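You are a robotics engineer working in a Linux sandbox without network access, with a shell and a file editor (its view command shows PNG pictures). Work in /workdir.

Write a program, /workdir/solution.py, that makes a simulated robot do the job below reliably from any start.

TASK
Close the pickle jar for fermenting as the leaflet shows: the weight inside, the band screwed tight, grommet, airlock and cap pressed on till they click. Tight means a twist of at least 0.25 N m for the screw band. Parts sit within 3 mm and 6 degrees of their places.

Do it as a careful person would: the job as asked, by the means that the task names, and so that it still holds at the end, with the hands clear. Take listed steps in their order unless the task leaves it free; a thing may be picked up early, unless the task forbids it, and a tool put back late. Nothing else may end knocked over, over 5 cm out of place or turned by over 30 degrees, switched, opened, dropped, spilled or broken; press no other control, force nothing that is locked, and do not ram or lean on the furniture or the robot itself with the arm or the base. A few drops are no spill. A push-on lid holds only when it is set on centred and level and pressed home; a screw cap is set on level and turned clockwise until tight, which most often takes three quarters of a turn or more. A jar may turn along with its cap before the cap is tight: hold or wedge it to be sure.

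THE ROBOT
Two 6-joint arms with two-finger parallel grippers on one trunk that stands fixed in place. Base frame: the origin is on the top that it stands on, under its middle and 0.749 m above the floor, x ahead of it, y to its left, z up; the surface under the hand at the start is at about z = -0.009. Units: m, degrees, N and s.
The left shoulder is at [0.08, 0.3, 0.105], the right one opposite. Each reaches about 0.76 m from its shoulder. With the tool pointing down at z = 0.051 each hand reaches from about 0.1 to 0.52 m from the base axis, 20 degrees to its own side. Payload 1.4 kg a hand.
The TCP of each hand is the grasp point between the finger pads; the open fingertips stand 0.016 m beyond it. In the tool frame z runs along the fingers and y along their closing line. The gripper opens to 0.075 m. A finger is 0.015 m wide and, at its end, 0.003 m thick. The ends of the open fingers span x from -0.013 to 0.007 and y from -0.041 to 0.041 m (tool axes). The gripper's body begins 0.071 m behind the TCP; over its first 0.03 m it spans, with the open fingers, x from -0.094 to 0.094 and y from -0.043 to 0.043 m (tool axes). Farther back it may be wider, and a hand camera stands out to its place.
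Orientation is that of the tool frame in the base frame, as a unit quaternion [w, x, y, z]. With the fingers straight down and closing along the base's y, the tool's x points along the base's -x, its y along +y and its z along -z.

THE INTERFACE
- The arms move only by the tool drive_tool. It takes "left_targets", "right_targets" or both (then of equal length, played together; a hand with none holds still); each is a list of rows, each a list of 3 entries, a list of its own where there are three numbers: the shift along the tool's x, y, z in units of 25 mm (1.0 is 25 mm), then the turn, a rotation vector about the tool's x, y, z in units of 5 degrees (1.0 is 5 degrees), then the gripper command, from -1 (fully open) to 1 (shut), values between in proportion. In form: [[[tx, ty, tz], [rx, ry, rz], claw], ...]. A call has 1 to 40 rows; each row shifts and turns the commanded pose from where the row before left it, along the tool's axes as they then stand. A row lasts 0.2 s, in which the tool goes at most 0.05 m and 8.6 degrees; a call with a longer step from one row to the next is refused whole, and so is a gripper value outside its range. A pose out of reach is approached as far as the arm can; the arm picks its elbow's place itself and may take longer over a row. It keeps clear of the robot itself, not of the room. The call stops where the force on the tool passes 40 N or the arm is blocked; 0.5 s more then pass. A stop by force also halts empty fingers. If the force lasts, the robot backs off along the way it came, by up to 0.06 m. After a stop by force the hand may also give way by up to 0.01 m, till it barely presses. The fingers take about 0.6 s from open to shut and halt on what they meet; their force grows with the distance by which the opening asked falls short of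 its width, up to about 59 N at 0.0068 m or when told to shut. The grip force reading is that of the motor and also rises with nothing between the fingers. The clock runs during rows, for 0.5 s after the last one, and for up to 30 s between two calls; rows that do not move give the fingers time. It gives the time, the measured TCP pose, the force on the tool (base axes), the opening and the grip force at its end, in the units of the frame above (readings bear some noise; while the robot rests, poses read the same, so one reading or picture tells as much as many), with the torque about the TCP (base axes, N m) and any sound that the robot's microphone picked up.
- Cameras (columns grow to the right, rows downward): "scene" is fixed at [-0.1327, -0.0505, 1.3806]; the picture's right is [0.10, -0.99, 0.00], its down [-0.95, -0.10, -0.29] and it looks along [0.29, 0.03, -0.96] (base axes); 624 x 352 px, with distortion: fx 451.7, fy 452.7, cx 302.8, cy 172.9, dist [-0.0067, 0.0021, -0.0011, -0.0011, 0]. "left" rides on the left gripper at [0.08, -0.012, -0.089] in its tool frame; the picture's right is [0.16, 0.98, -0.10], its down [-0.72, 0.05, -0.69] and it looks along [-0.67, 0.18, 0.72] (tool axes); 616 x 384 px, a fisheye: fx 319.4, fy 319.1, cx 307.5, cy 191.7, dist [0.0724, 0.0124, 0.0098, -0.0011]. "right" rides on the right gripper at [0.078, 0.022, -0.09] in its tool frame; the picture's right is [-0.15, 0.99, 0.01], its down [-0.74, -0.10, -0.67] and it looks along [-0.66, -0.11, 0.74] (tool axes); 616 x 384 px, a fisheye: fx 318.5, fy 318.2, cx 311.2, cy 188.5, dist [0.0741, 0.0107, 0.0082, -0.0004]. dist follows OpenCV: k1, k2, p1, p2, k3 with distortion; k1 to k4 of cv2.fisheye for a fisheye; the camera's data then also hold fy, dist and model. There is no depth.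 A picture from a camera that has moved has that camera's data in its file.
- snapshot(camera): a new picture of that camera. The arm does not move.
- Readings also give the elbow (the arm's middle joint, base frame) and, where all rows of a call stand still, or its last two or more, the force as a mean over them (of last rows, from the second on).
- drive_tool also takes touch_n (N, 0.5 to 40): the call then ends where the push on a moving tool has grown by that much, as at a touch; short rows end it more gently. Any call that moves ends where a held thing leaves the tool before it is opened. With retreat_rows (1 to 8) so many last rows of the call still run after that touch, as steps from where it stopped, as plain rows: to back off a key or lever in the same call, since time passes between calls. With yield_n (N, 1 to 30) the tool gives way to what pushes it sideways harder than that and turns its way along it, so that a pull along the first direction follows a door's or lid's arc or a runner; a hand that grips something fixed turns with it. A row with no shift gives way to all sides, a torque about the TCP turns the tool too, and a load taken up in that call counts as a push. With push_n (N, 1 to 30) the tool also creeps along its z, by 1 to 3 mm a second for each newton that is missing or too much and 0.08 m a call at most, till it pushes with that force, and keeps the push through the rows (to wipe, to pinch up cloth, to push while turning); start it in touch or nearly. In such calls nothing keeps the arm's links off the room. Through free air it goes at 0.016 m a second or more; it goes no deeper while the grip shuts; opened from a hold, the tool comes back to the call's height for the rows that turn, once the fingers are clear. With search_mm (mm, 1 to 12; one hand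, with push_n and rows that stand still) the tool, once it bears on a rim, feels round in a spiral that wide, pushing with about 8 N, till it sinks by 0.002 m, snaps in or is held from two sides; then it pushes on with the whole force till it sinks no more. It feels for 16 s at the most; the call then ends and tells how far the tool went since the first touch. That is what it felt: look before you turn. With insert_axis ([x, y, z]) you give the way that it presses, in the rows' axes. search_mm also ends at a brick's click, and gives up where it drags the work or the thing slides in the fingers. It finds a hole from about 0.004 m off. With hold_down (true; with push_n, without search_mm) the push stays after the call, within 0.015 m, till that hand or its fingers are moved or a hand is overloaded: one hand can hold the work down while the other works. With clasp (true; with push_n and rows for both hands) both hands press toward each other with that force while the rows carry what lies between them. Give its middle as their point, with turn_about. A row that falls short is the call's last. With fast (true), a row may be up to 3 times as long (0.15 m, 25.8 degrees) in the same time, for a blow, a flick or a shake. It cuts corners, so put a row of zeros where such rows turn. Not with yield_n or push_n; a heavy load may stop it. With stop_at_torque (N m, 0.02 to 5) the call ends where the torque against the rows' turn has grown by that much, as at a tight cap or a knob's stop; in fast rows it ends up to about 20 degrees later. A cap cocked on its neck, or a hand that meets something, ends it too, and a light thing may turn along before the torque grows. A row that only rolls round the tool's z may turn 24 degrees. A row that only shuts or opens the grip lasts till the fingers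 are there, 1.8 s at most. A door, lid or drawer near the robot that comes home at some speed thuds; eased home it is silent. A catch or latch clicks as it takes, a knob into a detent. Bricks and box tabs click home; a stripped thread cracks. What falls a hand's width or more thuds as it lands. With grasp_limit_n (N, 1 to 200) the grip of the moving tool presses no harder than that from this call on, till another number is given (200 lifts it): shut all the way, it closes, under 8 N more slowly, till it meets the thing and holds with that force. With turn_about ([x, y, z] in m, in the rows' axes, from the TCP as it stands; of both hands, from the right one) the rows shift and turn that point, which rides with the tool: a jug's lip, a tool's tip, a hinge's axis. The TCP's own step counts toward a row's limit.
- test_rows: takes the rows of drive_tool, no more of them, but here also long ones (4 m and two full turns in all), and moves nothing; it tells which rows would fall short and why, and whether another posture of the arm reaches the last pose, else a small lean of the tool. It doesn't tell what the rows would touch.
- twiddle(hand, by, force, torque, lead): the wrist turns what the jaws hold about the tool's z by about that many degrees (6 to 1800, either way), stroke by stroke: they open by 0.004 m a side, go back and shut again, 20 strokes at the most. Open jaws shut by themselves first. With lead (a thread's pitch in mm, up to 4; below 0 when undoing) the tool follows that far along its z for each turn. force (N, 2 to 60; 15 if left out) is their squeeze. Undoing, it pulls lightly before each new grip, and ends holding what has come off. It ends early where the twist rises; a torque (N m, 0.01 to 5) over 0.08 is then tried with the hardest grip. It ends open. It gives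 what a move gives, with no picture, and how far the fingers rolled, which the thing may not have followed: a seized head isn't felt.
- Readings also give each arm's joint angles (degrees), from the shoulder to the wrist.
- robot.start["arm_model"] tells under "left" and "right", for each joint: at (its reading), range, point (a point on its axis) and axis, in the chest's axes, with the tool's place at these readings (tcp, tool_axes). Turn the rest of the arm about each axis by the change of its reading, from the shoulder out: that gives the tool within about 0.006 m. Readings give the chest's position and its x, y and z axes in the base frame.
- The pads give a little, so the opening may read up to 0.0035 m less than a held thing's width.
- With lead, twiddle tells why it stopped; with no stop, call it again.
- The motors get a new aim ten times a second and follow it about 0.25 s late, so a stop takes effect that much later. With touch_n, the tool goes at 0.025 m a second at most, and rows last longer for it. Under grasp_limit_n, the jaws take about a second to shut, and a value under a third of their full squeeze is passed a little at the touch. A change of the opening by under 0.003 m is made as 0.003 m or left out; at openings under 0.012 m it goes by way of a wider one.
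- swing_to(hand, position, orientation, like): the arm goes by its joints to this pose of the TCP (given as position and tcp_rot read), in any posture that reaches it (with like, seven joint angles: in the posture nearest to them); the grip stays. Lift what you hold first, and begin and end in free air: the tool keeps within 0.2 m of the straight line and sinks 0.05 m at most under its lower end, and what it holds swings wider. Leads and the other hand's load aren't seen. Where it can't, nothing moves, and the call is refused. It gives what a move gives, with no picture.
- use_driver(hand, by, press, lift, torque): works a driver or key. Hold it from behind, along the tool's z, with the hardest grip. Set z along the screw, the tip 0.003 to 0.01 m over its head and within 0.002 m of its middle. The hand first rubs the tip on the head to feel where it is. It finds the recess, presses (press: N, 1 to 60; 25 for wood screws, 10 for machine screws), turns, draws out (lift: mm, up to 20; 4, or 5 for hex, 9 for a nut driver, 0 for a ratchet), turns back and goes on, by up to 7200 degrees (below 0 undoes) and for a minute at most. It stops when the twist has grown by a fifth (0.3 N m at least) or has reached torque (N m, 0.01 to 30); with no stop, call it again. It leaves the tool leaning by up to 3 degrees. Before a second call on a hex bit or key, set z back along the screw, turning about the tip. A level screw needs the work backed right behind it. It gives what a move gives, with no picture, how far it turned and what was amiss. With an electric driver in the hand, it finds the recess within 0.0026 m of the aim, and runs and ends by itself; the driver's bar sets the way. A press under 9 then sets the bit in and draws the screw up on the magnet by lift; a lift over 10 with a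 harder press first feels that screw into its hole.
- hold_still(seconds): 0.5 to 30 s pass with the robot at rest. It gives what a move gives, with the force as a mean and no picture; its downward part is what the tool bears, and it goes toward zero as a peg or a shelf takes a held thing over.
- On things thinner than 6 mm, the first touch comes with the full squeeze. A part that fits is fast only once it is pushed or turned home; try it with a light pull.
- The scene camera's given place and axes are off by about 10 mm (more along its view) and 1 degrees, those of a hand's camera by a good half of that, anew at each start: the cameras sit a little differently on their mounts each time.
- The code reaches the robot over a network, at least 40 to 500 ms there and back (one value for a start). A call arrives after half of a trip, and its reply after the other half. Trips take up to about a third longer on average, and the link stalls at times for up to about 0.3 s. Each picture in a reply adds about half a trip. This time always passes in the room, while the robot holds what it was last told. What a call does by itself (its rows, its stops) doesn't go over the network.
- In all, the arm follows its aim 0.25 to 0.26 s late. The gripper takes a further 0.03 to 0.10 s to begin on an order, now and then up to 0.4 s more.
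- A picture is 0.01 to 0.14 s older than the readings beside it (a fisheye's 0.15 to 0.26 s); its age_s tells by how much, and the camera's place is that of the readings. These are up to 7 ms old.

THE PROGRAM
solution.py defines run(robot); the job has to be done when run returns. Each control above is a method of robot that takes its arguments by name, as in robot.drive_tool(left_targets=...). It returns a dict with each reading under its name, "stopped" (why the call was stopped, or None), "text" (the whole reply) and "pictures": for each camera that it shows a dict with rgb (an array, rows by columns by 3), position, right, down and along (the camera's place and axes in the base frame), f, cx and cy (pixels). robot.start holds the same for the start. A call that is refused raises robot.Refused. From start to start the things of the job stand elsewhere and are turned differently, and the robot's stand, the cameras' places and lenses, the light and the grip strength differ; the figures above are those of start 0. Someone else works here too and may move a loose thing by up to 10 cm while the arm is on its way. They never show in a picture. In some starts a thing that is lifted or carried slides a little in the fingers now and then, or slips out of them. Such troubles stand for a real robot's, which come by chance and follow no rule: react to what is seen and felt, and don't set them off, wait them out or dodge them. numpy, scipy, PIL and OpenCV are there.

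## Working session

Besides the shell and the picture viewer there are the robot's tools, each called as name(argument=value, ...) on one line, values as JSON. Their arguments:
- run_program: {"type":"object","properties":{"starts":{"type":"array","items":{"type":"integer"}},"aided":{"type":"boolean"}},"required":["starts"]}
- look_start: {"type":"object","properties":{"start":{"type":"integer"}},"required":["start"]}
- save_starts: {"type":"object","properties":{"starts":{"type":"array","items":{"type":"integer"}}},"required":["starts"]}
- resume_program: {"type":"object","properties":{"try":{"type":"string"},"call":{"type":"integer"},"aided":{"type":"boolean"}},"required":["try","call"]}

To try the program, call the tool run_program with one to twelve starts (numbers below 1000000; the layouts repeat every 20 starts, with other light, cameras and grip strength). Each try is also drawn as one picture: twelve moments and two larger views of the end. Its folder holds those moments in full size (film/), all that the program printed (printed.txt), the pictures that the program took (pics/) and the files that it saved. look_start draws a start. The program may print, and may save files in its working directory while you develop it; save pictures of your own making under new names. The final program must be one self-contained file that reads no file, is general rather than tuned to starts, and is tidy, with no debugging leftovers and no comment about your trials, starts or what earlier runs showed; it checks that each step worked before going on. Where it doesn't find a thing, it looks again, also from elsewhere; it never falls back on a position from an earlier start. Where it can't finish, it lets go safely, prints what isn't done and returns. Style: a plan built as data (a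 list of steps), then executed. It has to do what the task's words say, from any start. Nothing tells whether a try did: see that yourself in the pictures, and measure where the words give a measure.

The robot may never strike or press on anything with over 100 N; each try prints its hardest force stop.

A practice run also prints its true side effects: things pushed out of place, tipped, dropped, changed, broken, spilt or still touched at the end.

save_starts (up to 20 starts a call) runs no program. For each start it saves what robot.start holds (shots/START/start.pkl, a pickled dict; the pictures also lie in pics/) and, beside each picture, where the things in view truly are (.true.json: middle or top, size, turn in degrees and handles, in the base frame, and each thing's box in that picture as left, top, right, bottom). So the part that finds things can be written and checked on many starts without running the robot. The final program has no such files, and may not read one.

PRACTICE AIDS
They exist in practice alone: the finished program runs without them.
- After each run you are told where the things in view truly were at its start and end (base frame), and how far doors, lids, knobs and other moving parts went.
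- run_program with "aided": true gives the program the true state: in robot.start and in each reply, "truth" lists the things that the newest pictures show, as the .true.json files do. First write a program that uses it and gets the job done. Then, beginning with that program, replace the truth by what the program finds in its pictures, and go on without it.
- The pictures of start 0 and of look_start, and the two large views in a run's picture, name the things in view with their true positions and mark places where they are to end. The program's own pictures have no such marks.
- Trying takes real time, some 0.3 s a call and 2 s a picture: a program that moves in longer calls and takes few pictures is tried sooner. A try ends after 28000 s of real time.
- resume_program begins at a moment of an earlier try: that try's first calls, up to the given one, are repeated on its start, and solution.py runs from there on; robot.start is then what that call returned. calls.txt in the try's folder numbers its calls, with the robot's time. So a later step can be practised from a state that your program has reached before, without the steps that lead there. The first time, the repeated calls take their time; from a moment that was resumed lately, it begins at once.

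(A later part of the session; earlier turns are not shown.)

View /workdir/v/sc4.png

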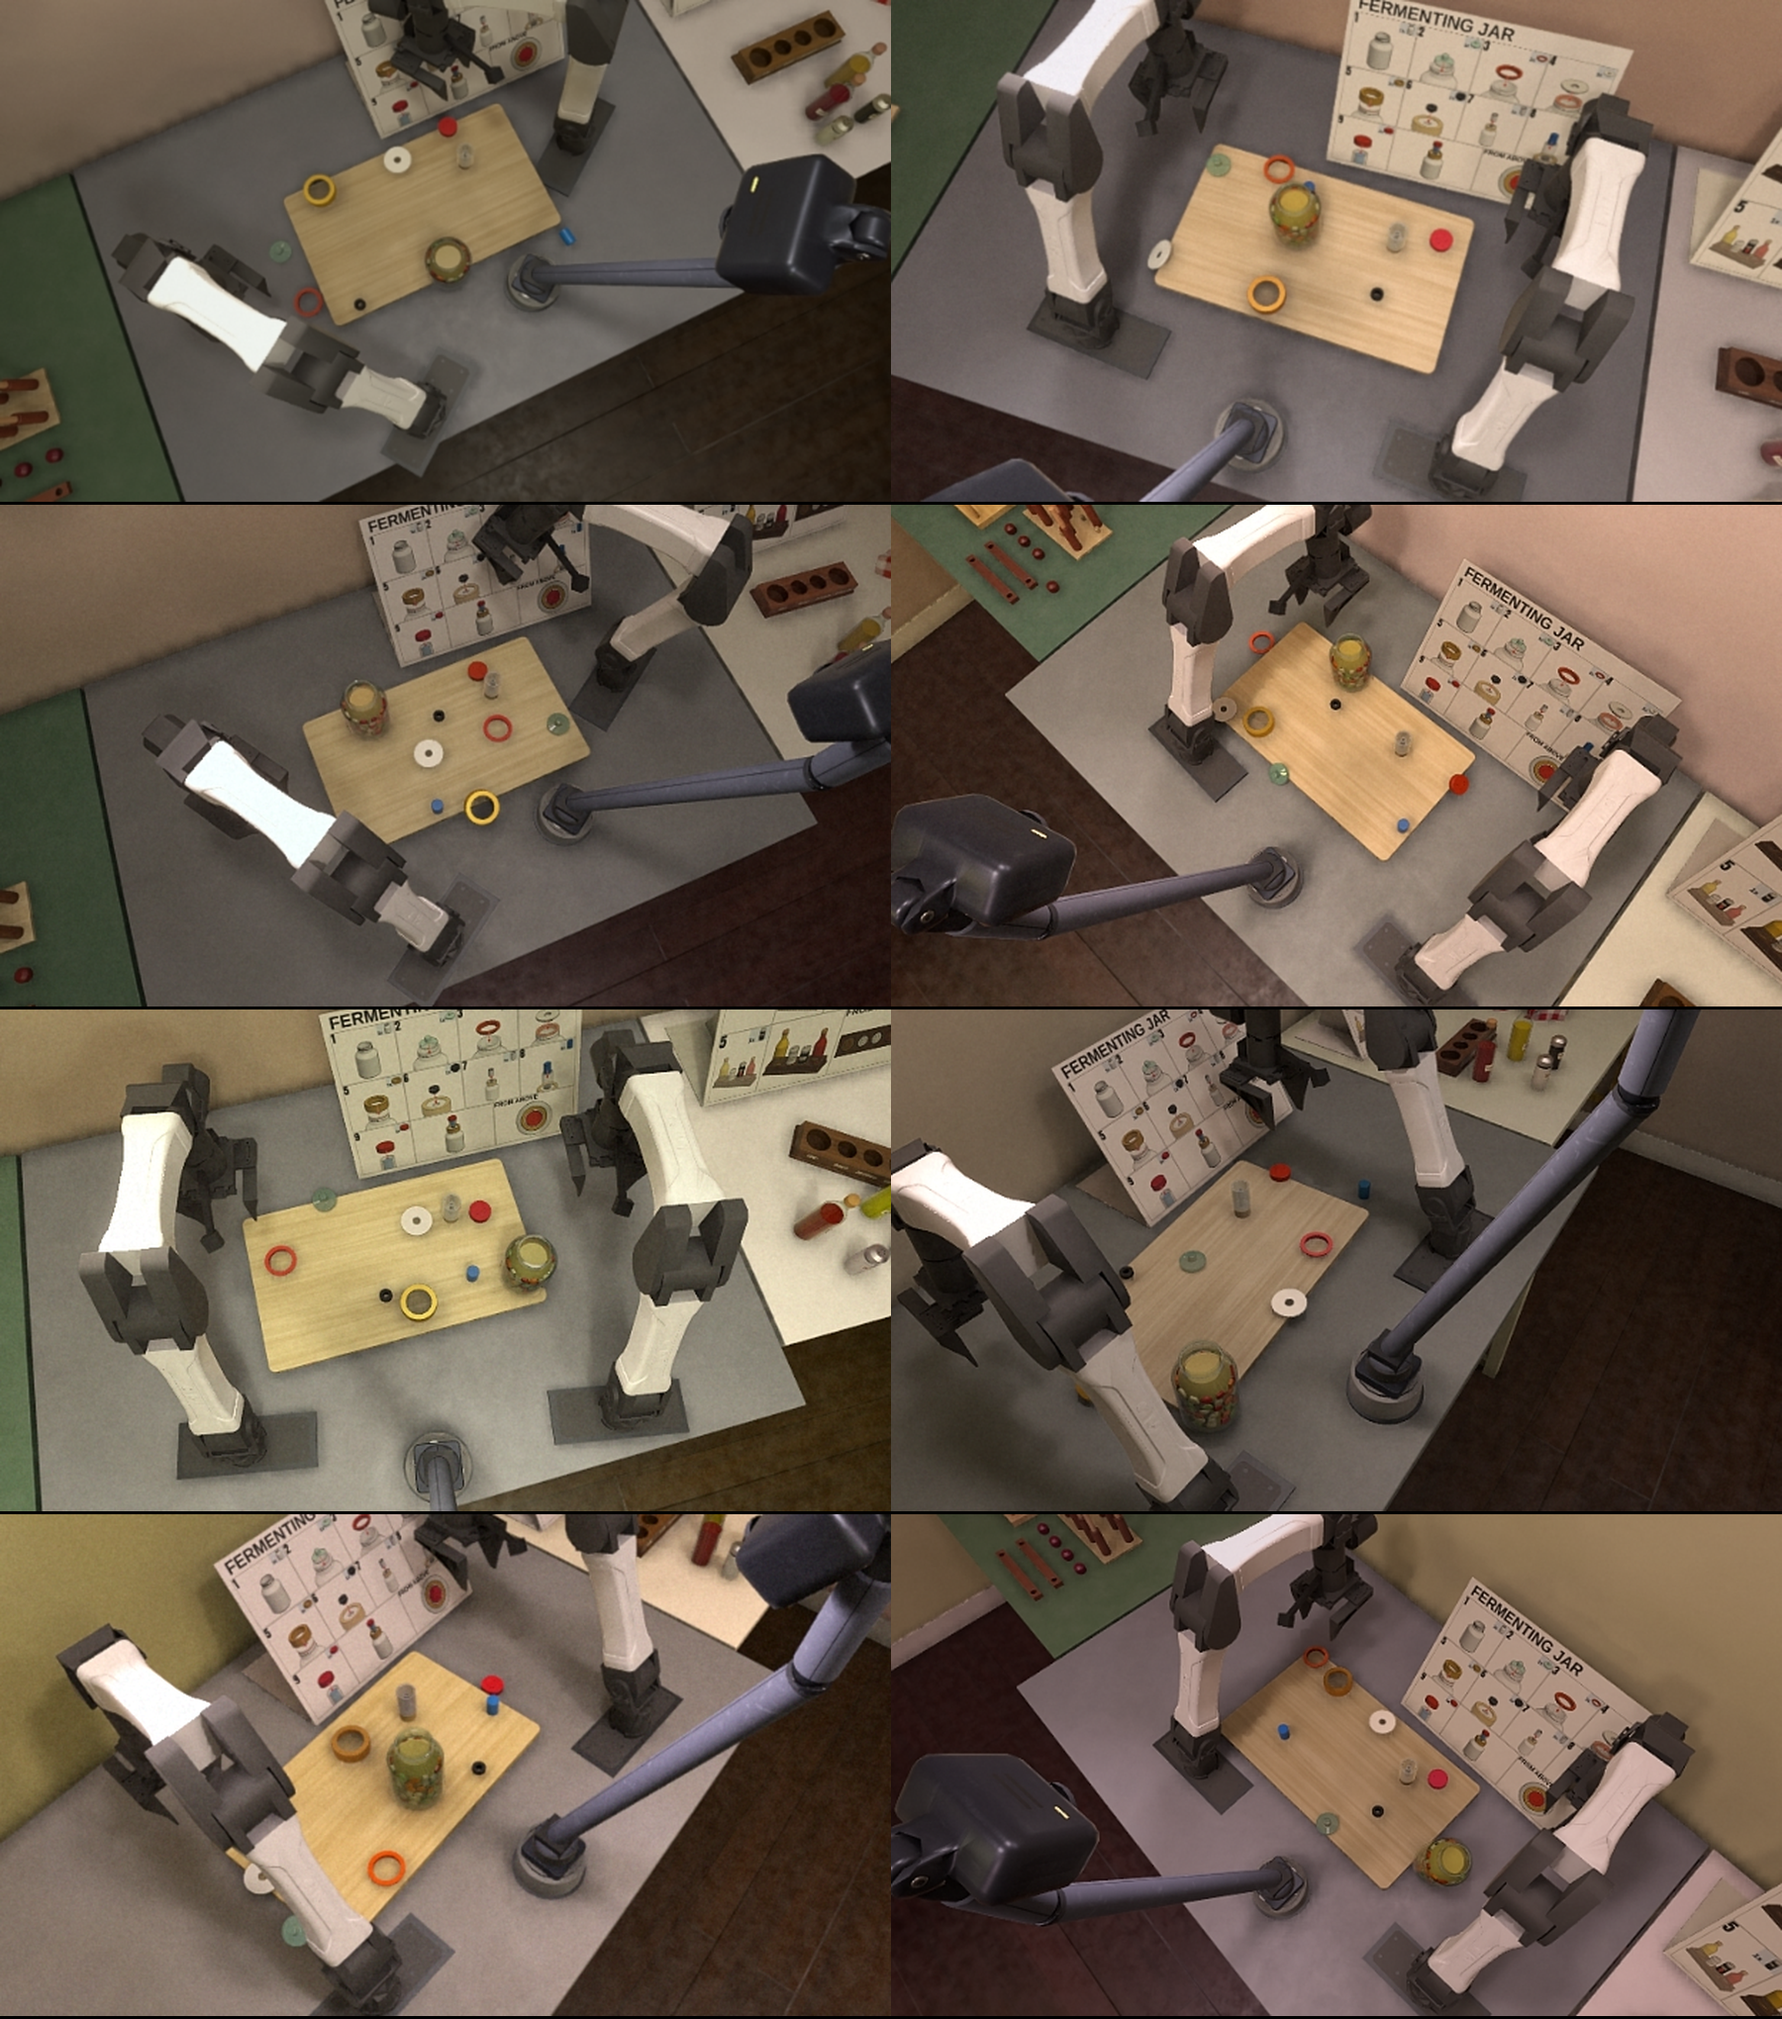

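View /workdir/v/sc12.png

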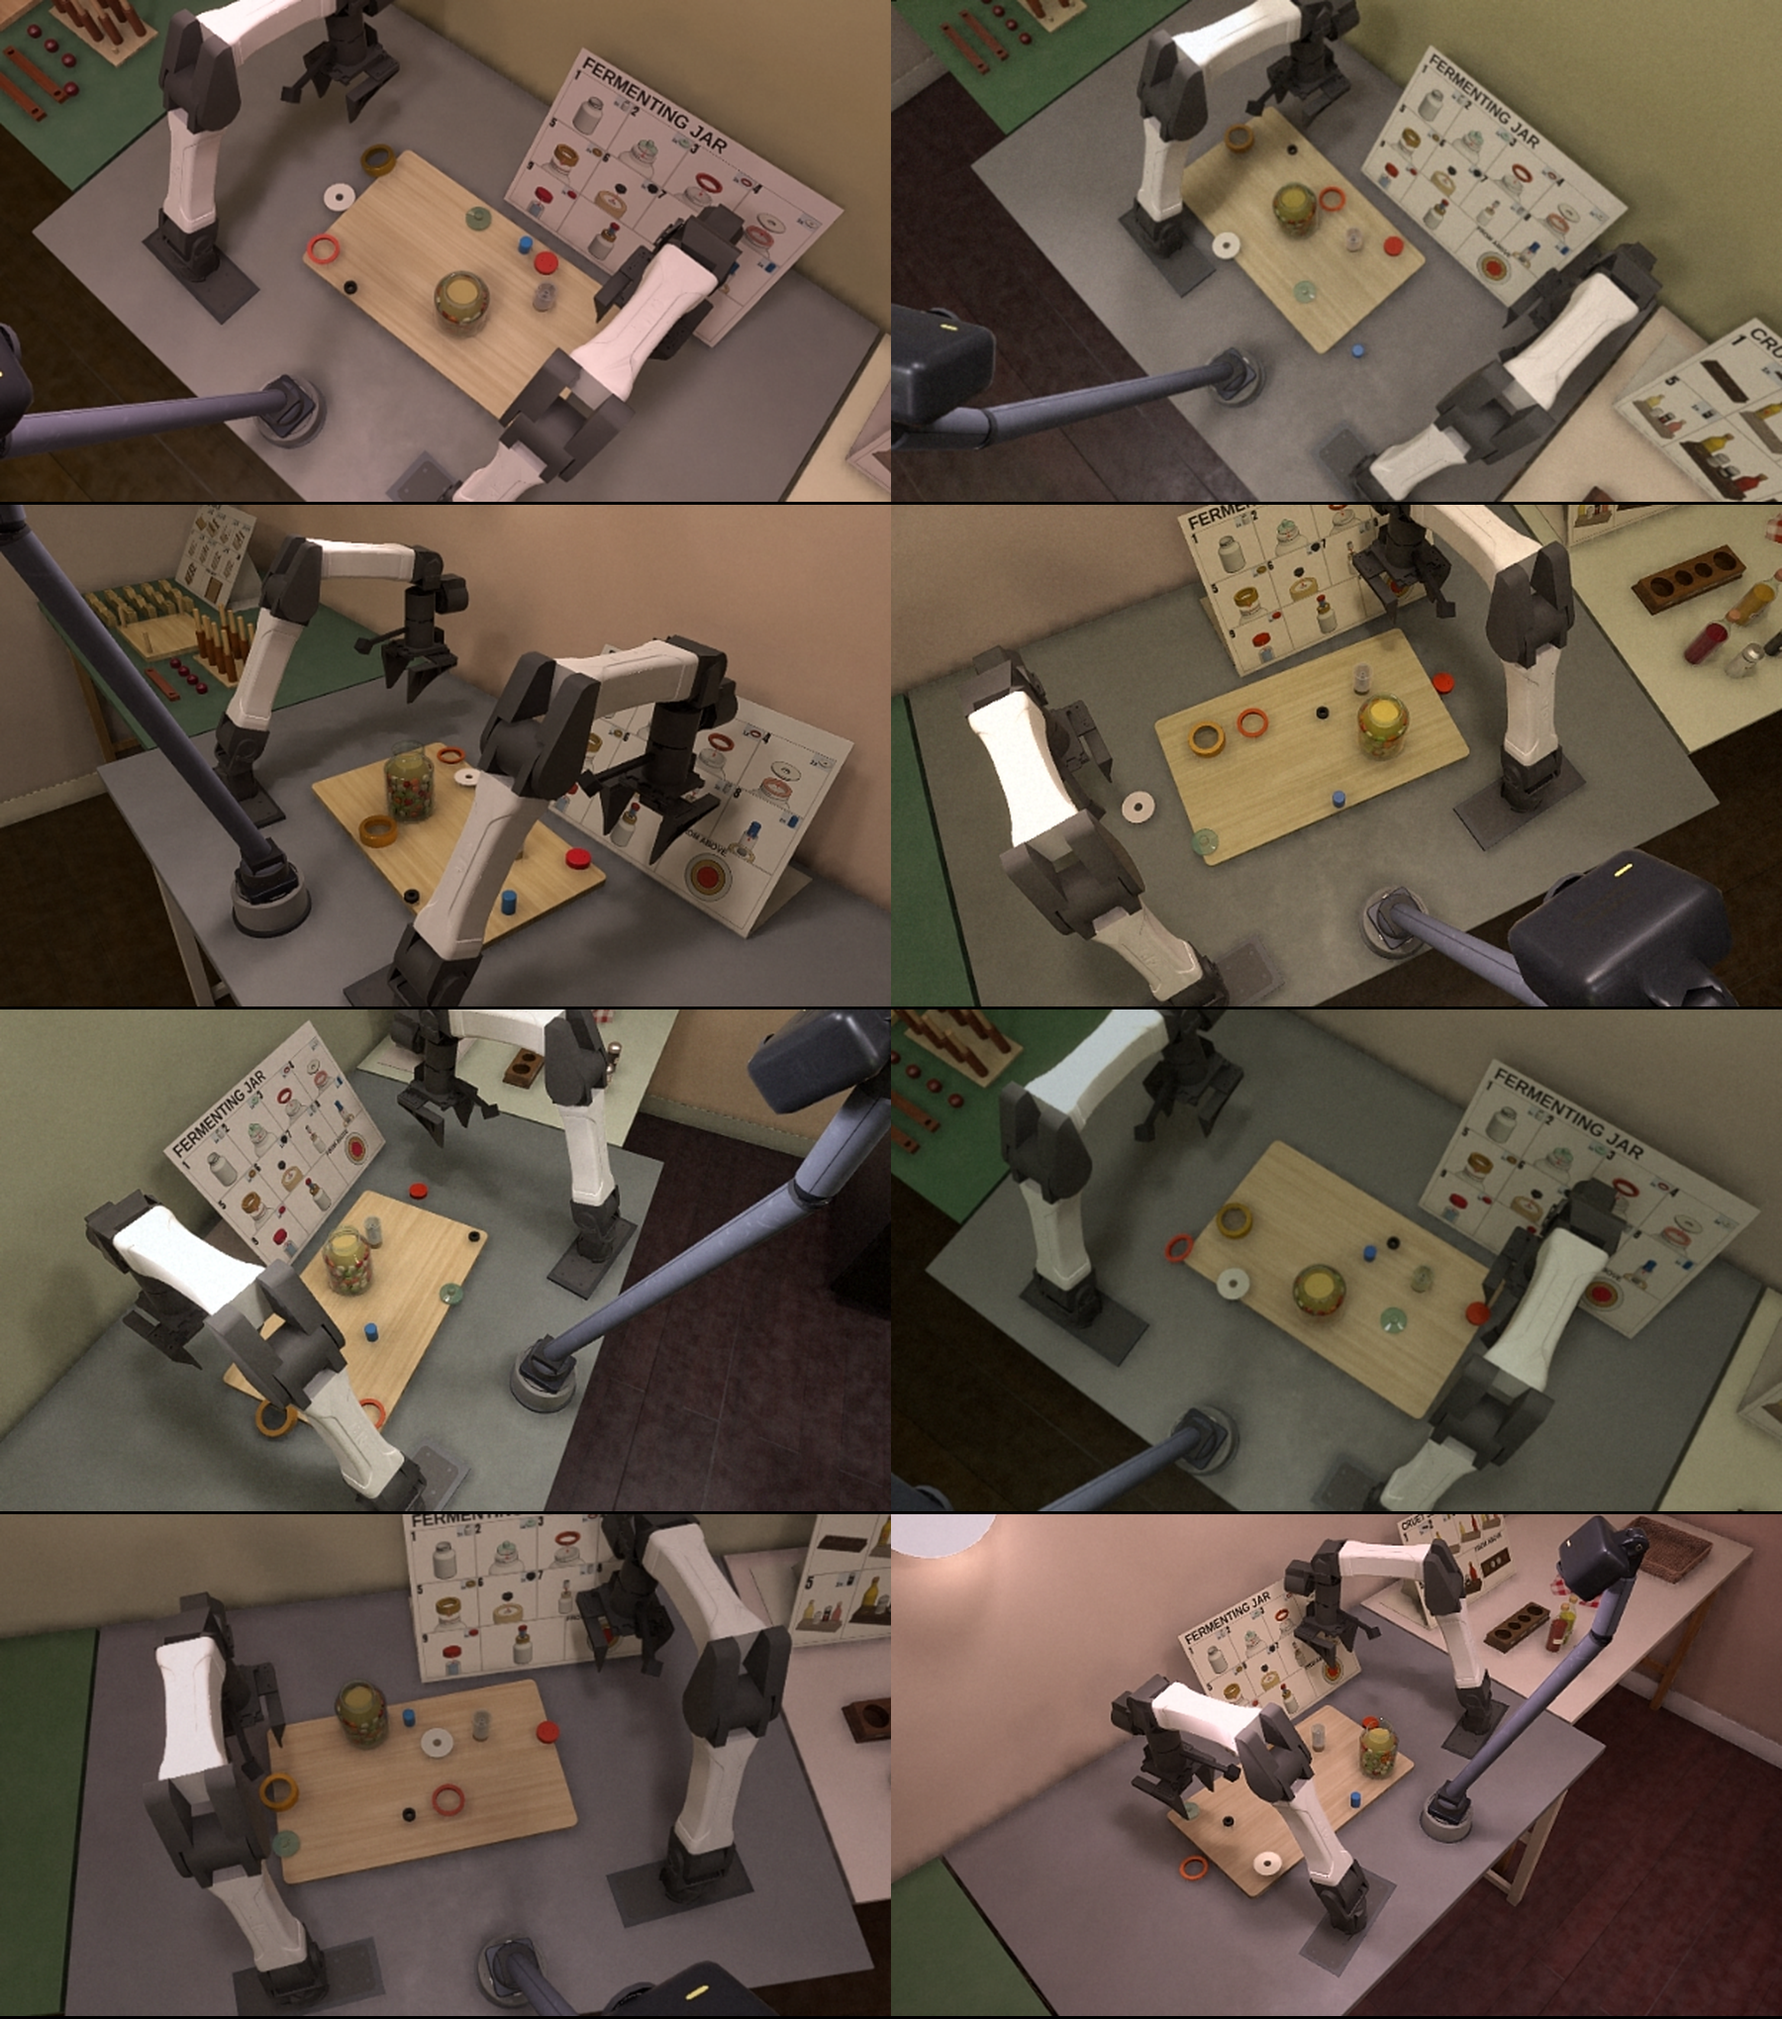

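save_starts(starts=[20,21,22,23,24,25,26,27,28,29,30,31,32,33,34,35,36,37,38,39])

```text
shots/20: start.pkl, pics/000_scene.true.json, pics/000_right.true.json, pics/000_left.true.json
shots/21: start.pkl, pics/000_scene.true.json, pics/000_right.true.json, pics/000_left.true.json
shots/22: start.pkl, pics/000_scene.true.json, pics/000_right.true.json, pics/000_left.true.json
shots/23: start.pkl, pics/000_scene.true.json, pics/000_right.true.json, pics/000_left.true.json
shots/24: start.pkl, pics/000_scene.true.json, pics/000_right.true.json, pics/000_left.true.json
shots/25: start.pkl, pics/000_scene.true.json, pics/000_right.true.json, pics/000_left.true.json
shots/26: start.pkl, pics/000_scene.true.json, pics/000_right.true.json, pics/000_left.true.json
shots/27: start.pkl, pics/000_scene.true.json, pics/000_right.true.json, pics/000_left.true.json
shots/28: start.pkl, pics/000_scene.true.json, pics/000_right.true.json, pics/000_left.true.json
shots/29: start.pkl, pics/000_scene.true.json, pics/000_right.true.json, pics/000_left.true.json
shots/30: start.pkl, pics/000_scene.true.json, pics/000_right.true.json, pics/000_left.true.json
shots/31: start.pkl, pics/000_scene.true.json, pics/000_right.true.json, pics/000_left.true.json
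shots/32: start.pkl, pics/000_scene.true.json, pics/000_right.true.json, pics/000_left.true.json
shots/33: start.pkl, pics/000_scene.true.json, pics/000_right.true.json, pics/000_left.true.json
shots/34: start.pkl, pics/000_scene.true.json, pics/000_right.true.json, pics/000_left.true.json
shots/35: start.pkl, pics/000_scene.true.json, pics/000_right.true.json, pics/000_left.true.json
shots/36: start.pkl, pics/000_scene.true.json, pics/000_right.true.json, pics/000_left.true.json
shots/37: start.pkl, pics/000_scene.true.json, pics/000_right.true.json, pics/000_left.true.json
shots/38: start.pkl, pics/000_scene.true.json, pics/000_right.true.json, pics/000_left.true.json
shots/39: start.pkl, pics/000_scene.true.json, pics/000_right.true.json, pics/000_left.true.json
```

```bash
cd /workdir && python3 -c "
import json,pickle
short={'pickle jar':'jar','glass weight':'wt','sealing ring':'ring','vented lid':'lid','airlock float':'float','screw band':'band','grommet':'grom','airlock':'lock','airlock cap':'cap','pickling board':'board','pickling leaflet':'leaf'}
import numpy as np
for s in range(20):
    a={t['name']:t for t in json.load(open(f'shots/{s}/pics/000_scene.true.json'))['things']}
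    b={t['name']:t for t in json.load(open(f'shots/{s+20}/pics/000_scene.true.json'))['things']}
    print(s,[ (short[n],np.round(np.array(b[n]['centre'])-a[n]['centre'],3).tolist(),b[n]['tilt'],a[n]['size']==b[n]['size']) for n in short if n in a and n in b and (np.abs(np.array(b[n]['centre'])-a[n]['centre'])[:2].max()>0.002 or a[n]['size']!=b[n]['size'])][:3], [n for n in short if n not in a or n not in b])
"
```

```text
0 [] []
1 [] []
2 [] []
3 [] []
4 [] []
5 [] []
6 [] []
7 [] []
8 [] []
9 [] []
10 [] []
11 [] []
12 [] []
13 [] []
14 [] []
15 [] []
16 [] []
17 [] []
18 [] []
19 [] []
```

```bash
mkdir -p /workdir/dev && cd /workdir/dev && cat > kin.py <<'EOF'
import numpy as np, cv2
from scipy.spatial.transform import Rotation as Rot

def rotv(v):
    return cv2.Rodrigues(np.asarray(v, float).reshape(3, 1))[0]
def logr(R):
    return Rot.from_matrix(R).as_rotvec()
def quat_R(q):
    return Rot.from_quat([q[1], q[2], q[3], q[0]]).as_matrix()
def R_quat(R):
    x, y, z, w = Rot.from_matrix(R).as_quat()
    return [float(w), float(x), float(y), float(z)]
def unit(v):
    v = np.asarray(v, float)
    return v / (np.linalg.norm(v) + 1e-12)
DOWN = np.diag([-1.0, 1.0, -1.0])
def hand_R(yaw, pitch=0.0, roll=0.0):
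    """yaw: heading of the fingers' front, pitch: lean of the fingers to the front (deg)."""
    return rotv([0, 0, np.radians(yaw)]) @ rotv([0, -np.radians(pitch), 0]) @ DOWN @ rotv([0, 0, np.radians(roll)])

class Kin:
    J = [0, 1, 3, 4, 5, 6]
    def __init__(self, model, chest):
        J = self.J
        self.at = np.radians(model['at'])[J]
        self.lim = np.radians(model['range'])[J]
        self.pt = np.array(model['point'])[J] + chest
        self.ax = np.array([unit(a) for a in np.array(model['axis'])[J]])
        self.tcp = np.array(model['tcp']) + chest
        u, _, vt = np.linalg.svd(np.array(model['tool_axes']).T)
        self.R = u @ vt
    def fk(self, q, full=False):
        R, t = np.eye(3), np.zeros(3)
        P, A = [], []
        for i in range(6):
            P.append(R @ self.pt[i] + t); A.append(R @ self.ax[i])
            Ri = rotv(self.ax[i] * (q[i] - self.at[i]))
            t = t + R @ (self.pt[i] - Ri @ self.pt[i]); R = R @ Ri
        if full:
            return R @ self.tcp + t, R @ self.R, np.array(P), np.array(A)
        return R @ self.tcp + t, R @ self.R
    def ik(self, p, R, q0=None, margin=0.0):
        q = (self.at if q0 is None else q0).copy()
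        m = np.radians(margin)
        for _ in range(60):
            pp, RR, P, A = self.fk(q, True)
            e = np.r_[p - pp, 0.2 * logr(R @ RR.T)]
            if np.linalg.norm(e) < 1e-4:
                return q
            Jm = np.vstack([np.cross(A, pp - P).T, 0.2 * A.T])
            dq = np.linalg.solve(Jm.T @ Jm + 1e-5 * np.eye(6), Jm.T @ e)
            dq *= min(1, 0.4 / np.abs(dq).max())
            q = np.clip(q + dq, self.lim[:, 0] + m, self.lim[:, 1] - m)
        return None
EOF
cat > t_reach.py <<'EOF'
from kin import *
import pickle
st=pickle.load(open('../shots/0/start.pkl','rb'))
k=Kin(st['arm_model']['left'],np.array(st['chest position']))
print(k.R, quat_R(st['left_tcp_rot']))
for pitch in (-30,-15,0,10,20,30,45,60,90):
    print('pitch',pitch,end=': ')
    for r in np.arange(0.08,0.72,0.05):
        ok=[z for z in np.arange(0,0.5,0.01) if k.ik(np.array([0.06+r,0.3,z]),hand_R(0,pitch),margin=2) is not None]
        print(f'{r:.2f}:'+(f'{min(ok)*100:.0f}-{max(ok)*100:.0f}' if ok else '--'),end=' ')
    print()
EOF
python3 t_reach.py
```

```text
[[-0.99997595 -0.00288193  0.00630801]
 [-0.00291784  0.99997955 -0.00569064]
 [-0.00629148 -0.0057089  -0.99996391]] [[-0.999974   -0.00398191  0.00601187]
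 [-0.00401791  0.999974   -0.00598787]
 [-0.00598787 -0.00601187 -0.999964  ]]
pitch -30: 0.08:0-9 0.13:0-9 0.18:0-8 0.23:0-6 0.28:0-2 0.33:-- 0.38:-- 0.43:-- 0.48:-- 0.53:-- 0.58:-- 0.63:-- 0.68:-- 
pitch -15: 0.08:0-11 0.13:0-12 0.18:0-12 0.23:0-11 0.28:0-9 0.33:0-6 0.38:0-1 0.43:-- 0.48:-- 0.53:-- 0.58:-- 0.63:-- 0.68:-- 
pitch 0: 0.08:0-12 0.13:0-15 0.18:0-16 0.23:0-17 0.28:0-16 0.33:0-14 0.38:0-12 0.43:0-7 0.48:-- 0.53:-- 0.58:-- 0.63:-- 0.68:-- 
pitch 10: 0.08:0-14 0.13:0-17 0.18:0-19 0.23:0-20 0.28:0-20 0.33:0-19 0.38:0-17 0.43:0-14 0.48:0-8 0.53:-- 0.58:-- 0.63:-- 0.68:-- 
pitch 20: 0.08:0-16 0.13:0-20 0.18:0-23 0.23:0-24 0.28:0-25 0.33:0-24 0.38:0-23 0.43:0-20 0.48:0-16 0.53:0-8 0.58:-- 0.63:-- 0.68:-- 
pitch 30: 0.08:0-18 0.13:0-24 0.18:0-27 0.23:0-29 0.28:0-29 0.33:0-29 0.38:0-28 0.43:0-26 0.48:0-22 0.53:0-16 0.58:0-7 0.63:-- 0.68:-- 
pitch 45: 0.08:10-24 0.13:2-30 0.18:0-34 0.23:0-36 0.28:0-37 0.33:0-37 0.38:0-36 0.43:0-34 0.48:0-30 0.53:0-26 0.58:0-20 0.63:0-11 0.68:-- 
pitch 60: 0.08:18-33 0.13:14-39 0.18:6-42 0.23:4-43 0.28:1-44 0.33:0-44 0.38:0-43 0.43:0-41 0.48:0-38 0.53:0-34 0.58:0-30 0.63:0-24 0.68:0-15 
pitch 90: 0.08:32-49 0.13:30-49 0.18:26-49 0.23:18-49 0.28:16-49 0.33:13-49 0.38:9-49 0.43:7-49 0.48:5-49 0.53:1-49 0.58:0-46 0.63:0-42 0.68:0-36 
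```

```bash
cd /workdir/dev && cat > base0.py <<'EOF'
import pickle, time
LOG = []
class Arm:
    def __init__(self, robot, side):
        self.r, self.side = robot, side
        self.k = Kin(robot.start['arm_model'][side], np.array(robot.start['chest position']))
        self.read(robot.start)
        self.cp, self.cR = self.p.copy(), self.R.copy()
        self.claw = -1.0
        self.base = self.k.pt[0][:2]
    def read(self, res):
        s = self.side
        self.p = np.array(res[s + '_position']); self.R = quat_R(res[s + '_tcp_rot'])
        self.q = np.radians(res[s + '_joint angles'])[Kin.J]
        self.f = np.array(res[s + '_force']); self.w = res[s + '_gripper_width']
    def rows(self, p, R, step=0.04, turn=8.0, n=None):
        rv = logr(self.cR.T @ R)
        n = n or max(1, int(np.ceil(max(np.linalg.norm(p - self.cp) / step, np.degrees(np.linalg.norm(rv)) / turn))))
        rows = []
        for i in range(n):
            Ri = self.cR @ rotv(rv * i / n)
            rows.append([(Ri.T @ (p - self.cp) / n / 0.025).tolist(), (np.degrees(rv) / n / 5).tolist(), self.claw])
        return rows
    def go(self, p, R, step=0.04, **kw):
        p = np.array(p, float)
        t=time.time()
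        res = self.r.drive_tool(**{self.side + '_targets': self.rows(p, R, step)}, **kw)
        self.cp, self.cR = p, R
        self.read(res)
        print(self.side, 'go', p.round(3), 'err mm', ((self.p - p) * 1e3).round(1), 'deg', np.degrees(logr(self.R @ R.T)).round(1), 'F', self.f, res['stopped'], list(res.get('pictures', {})), 't', res['time_s'])
        return res
    def az(self, p):
        return np.degrees(np.arctan2(p[1] - self.base[1], p[0] - self.base[0]))
def snap(robot, cam, tag=''):
    res = robot.snapshot(camera=cam)
    res['tag'] = tag; res['cam'] = cam
    LOG.append(res)
    return res
def dump():
    pickle.dump(LOG, open('log.pkl', 'wb'))
EOF
cat > e1.py <<'EOF'
def run(robot):
    L, Rr = Arm(robot, 'left'), Arm(robot, 'right')
    T = {t['name']: t for t in robot.start['truth']}
    print([m for m in dir(robot) if not m.startswith('_')])
    try:
        for i in range(3):
            res = L.go(L.cp, L.cR)
        print(res['text']); print(res.keys())
        print(robot.test_rows(left_targets=[[[0, 0, -8], [0, 0, 0], -1]]))
        L.go([0.35, 0.3, 0.22], hand_R(0, 25))
        for i in range(3):
            L.go(L.cp, L.cR)
        for i in range(6):
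            L.go(L.cp + [0, 0, 0.002], L.cR)
        for i in range(6):
            L.go(L.cp + [0, 0, -0.002], L.cR)
        for i in range(6):
            L.go(L.cp + [0, 0.002, 0], L.cR)
        for i in range(6):
            L.go(L.cp + [0, -0.002, 0], L.cR)
        r = snap(robot, 'left'); print(r['text'], r.keys())
        Rr.go([0.35, -0.3, 0.22], hand_R(0, 25))
        for y in (-0.23, -0.12, -0.02):
            for x, z in ((0.47, 0.17), (0.44, 0.07)):
                p = [x, y, z]
                Rr.go([0.40, y, 0.17], hand_R(0, 20))
                Rr.go(p, hand_R(0, 20)); snap(robot, 'right', 'leaf')
                Rr.go([0.40, y, 0.17], hand_R(0, 20))
        for name, A in (('airlock', Rr), ('airlock cap', Rr), ('sealing ring', Rr), ('grommet', Rr), ('airlock float', Rr), ('glass weight', L), ('screw band', L), ('vented lid', L), ('pickle jar', L)):
            c = np.array(T[name]['centre']); top = T[name]['foot_top_z'][1]
            az = A.az(c); d = np.array([np.cos(np.radians(az)), np.sin(np.radians(az)), 0])
            if name == 'glass weight':
                Rr.go([0.3, -0.3, 0.2], hand_R(0, 25))
            A.go([c[0], c[1], 0.19], hand_R(az, 25))
            A.go([c[0], c[1], top + 0.035], hand_R(az, 20)); snap(robot, A.side, name)
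            A.go(np.array([c[0], c[1], top + 0.025]) - 0.035 * d, hand_R(az, 25)); snap(robot, A.side, name)
            A.go([c[0], c[1], 0.19], hand_R(az, 25))
        snap(robot, 'scene')
    finally:
        dump()
EOF
cat kin.py base0.py e1.py > ../solution.py
```

```text
(no output)
```

run_program(starts=[0], aided=true)

```text
start 0: the program ran to its end; ended at 127 s after 114 calls; force stops 0; side effects: none; picture: runs/003_start0/film.png
truly, at the start (base frame, m): pickle jar middle [0.297, 0.159, 0.068], turned -97.0 degrees; glass weight middle [0.21, 0.342, 0.018], turned 156.0 degrees; sealing ring middle [0.296, 0.003, 0.01], turned 32.0 degrees; vented lid middle [0.429, 0.248, 0.011], turned -178.0 degrees; airlock float middle [0.214, 0.107, 0.021], turned -91.0 degrees; screw band middle [0.329, 0.305, 0.016], turned 35.0 degrees; grommet middle [0.223, -0.087, -0.002], turned 134.0 degrees; airlock middle [0.374, 0.048, 0.04], turned -89.0 degrees; airlock cap middle [0.44, 0.055, 0.012], turned 63.0 degrees; pickling board middle [0.322, 0.167, 0.007], turned -89.0 degrees; pickling leaflet middle [0.607, -0.125, 0.124], turned -87.0 degrees; vinegar cruet middle [0.252, -0.61, 0.063], turned -113.0 degrees; cruet stand middle [0.353, -0.702, 0.006], turned -88.0 degrees
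truly, at the end (base frame, m): pickle jar middle [0.297, 0.159, 0.068], turned -97.0 degrees; glass weight middle [0.21, 0.342, 0.018], turned 156.0 degrees; sealing ring middle [0.296, 0.003, 0.01], turned 32.0 degrees; vented lid middle [0.429, 0.248, 0.011], turned -178.0 degrees; airlock float middle [0.214, 0.107, 0.021], turned -91.0 degrees; screw band middle [0.329, 0.305, 0.016], turned 35.0 degrees; grommet middle [0.223, -0.087, -0.002], turned 134.0 degrees; airlock middle [0.374, 0.048, 0.04], turned -89.0 degrees; airlock cap middle [0.44, 0.055, 0.012], turned 63.0 degrees; pickling board middle [0.322, 0.167, 0.007], turned -89.0 degrees; vinegar cruet middle [0.252, -0.61, 0.063], turned -113.0 degrees; pickling leaflet middle [0.607, -0.125, 0.124], turned -87.0 degrees

right go [ 0.202 -0.115  0.03 ] err mm [-46.3   0.5   0.3] deg [-0.1  0.2  0.2] F [0.4 1.7 1.5] None [] t 87.0
right go [ 0.223 -0.087  0.19 ] err mm [-50.6  -0.4  -3.4] deg [ 0.1  0.1 -0.2] F [-1.4 -1.4 -3.1] None [] t 89.5
right go [0.214 0.107 0.19 ] err mm [-47.6  -5.1  -3. ] deg [ 0.5 -0.3 -0.5] F [-1.2 -4.1 -4.5] None [] t 91.3
right go [0.214 0.107 0.071] err mm [-47.7  -1.6  -2.3] deg [-0.  -0.4 -0.2] F [-0.7 -0.8  1. ] None [] t 92.8
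right go [0.202 0.074 0.061] err mm [-45.7  -1.1  -2.8] deg [-0.2 -0.1  0.1] F [1.2 4.2 1.2] None [] t 94.3
right go [0.214 0.107 0.19 ] err mm [-45.4   1.1  -4.4] deg [ 0.2 -0.3 -0.1] F [-1.4 -4.4 -3.2] None [] t 96.5
right go [ 0.3 -0.3  0.2] err mm [-47.7  -1.1  -3.3] deg [-0.1 -0.1 -0.1] F [-0.7  0.8  0. ] None [] t 99.5
left go [0.21  0.342 0.19 ] err mm [-0.2  1.9 -2. ] deg [ 0.3 -0.2 -0.1] F [ 0.2 -0.8  1.4] None [] t 101.1
left go [0.21  0.342 0.064] err mm [-4.3 -0.8 48.2] deg [ 0.5 -1.8 -0. ] F [-1.5 -0.8 -1.7] None [] t 102.5
left go [0.176 0.333 0.054] err mm [29.5  8.8 58. ] deg [-0.8  3.1 -0. ] F [-1.  -1.  -1.2] None [] t 104.1
left go [0.21  0.342 0.19 ] err mm [39.4  8.5 56.3] deg [-0.8  2.7  0.1] F [-1.6 -0.5 -3.9] None [] t 106.2
left go [0.329 0.305 0.19 ] err mm [38.8  9.9 50.2] deg [-0.9  3.1  0.2] F [-3.3 -0.5 -3.9] None [] t 107.8
left go [0.329 0.305 0.061] err mm [32.8 10.7 51.7] deg [-1.   2.7  0.2] F [ 1.6 -0.6  1.3] None [] t 109.4
left go [0.294 0.304 0.051] err mm [28.4 10.4 49.4] deg [-0.9  3.4  0.1] F [ 2.2 -0.8  1.3] None [] t 111.0
left go [0.329 0.305 0.19 ] err mm [37.5 11.2 50. ] deg [-0.7  3.   0. ] F [-3.9  0.2 -3.7] None [] t 113.1
left go [0.429 0.248 0.19 ] err mm [42.9  8.1 47. ] deg [-0.7  1.6  0.2] F [ 5.7 -0.1  3.4] None [] t 114.8
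left go [0.429 0.248 0.05 ] err mm [31.3  8.9 46.3] deg [-1.   2.8 -0. ] F [ 0.9 -1.2  0.8] None [] t 116.5
left go [0.394 0.253 0.04 ] err mm [31.5  8.1 47.8] deg [-0.8  3.5  0. ] F [ 4.5 -0.1  1.6] None [] t 118.0
left go [0.429 0.248 0.19 ] err mm [43.7  8.9 46.9] deg [-1.   1.5 -0.1] F [-5.1  0.5 -4.5] None [] t 120.2
left go [0.297 0.159 0.19 ] err mm [38.3 10.5 55.5] deg [-0.6  3.2  0.1] F [-2.4  0.6 -3.6] None [] t 122.0
left go [0.297 0.159 0.165] err mm [37.9  8.8 55.2] deg [-1.1  3.  -0.2] F [1.2 0.9 2.2] None [] t 123.0
left go [0.267 0.177 0.155] err mm [37.2  9.5 55.2] deg [-0.7  3.2  0.1] F [ 2.2 -1.8  1.8] None [] t 124.5
left go [0.297 0.159 0.19 ] err mm [37.8  9.7 53.3] deg [-1.1  2.7 -0.4] F [-3.3  1.6 -3.8] None [] t 126.2
```

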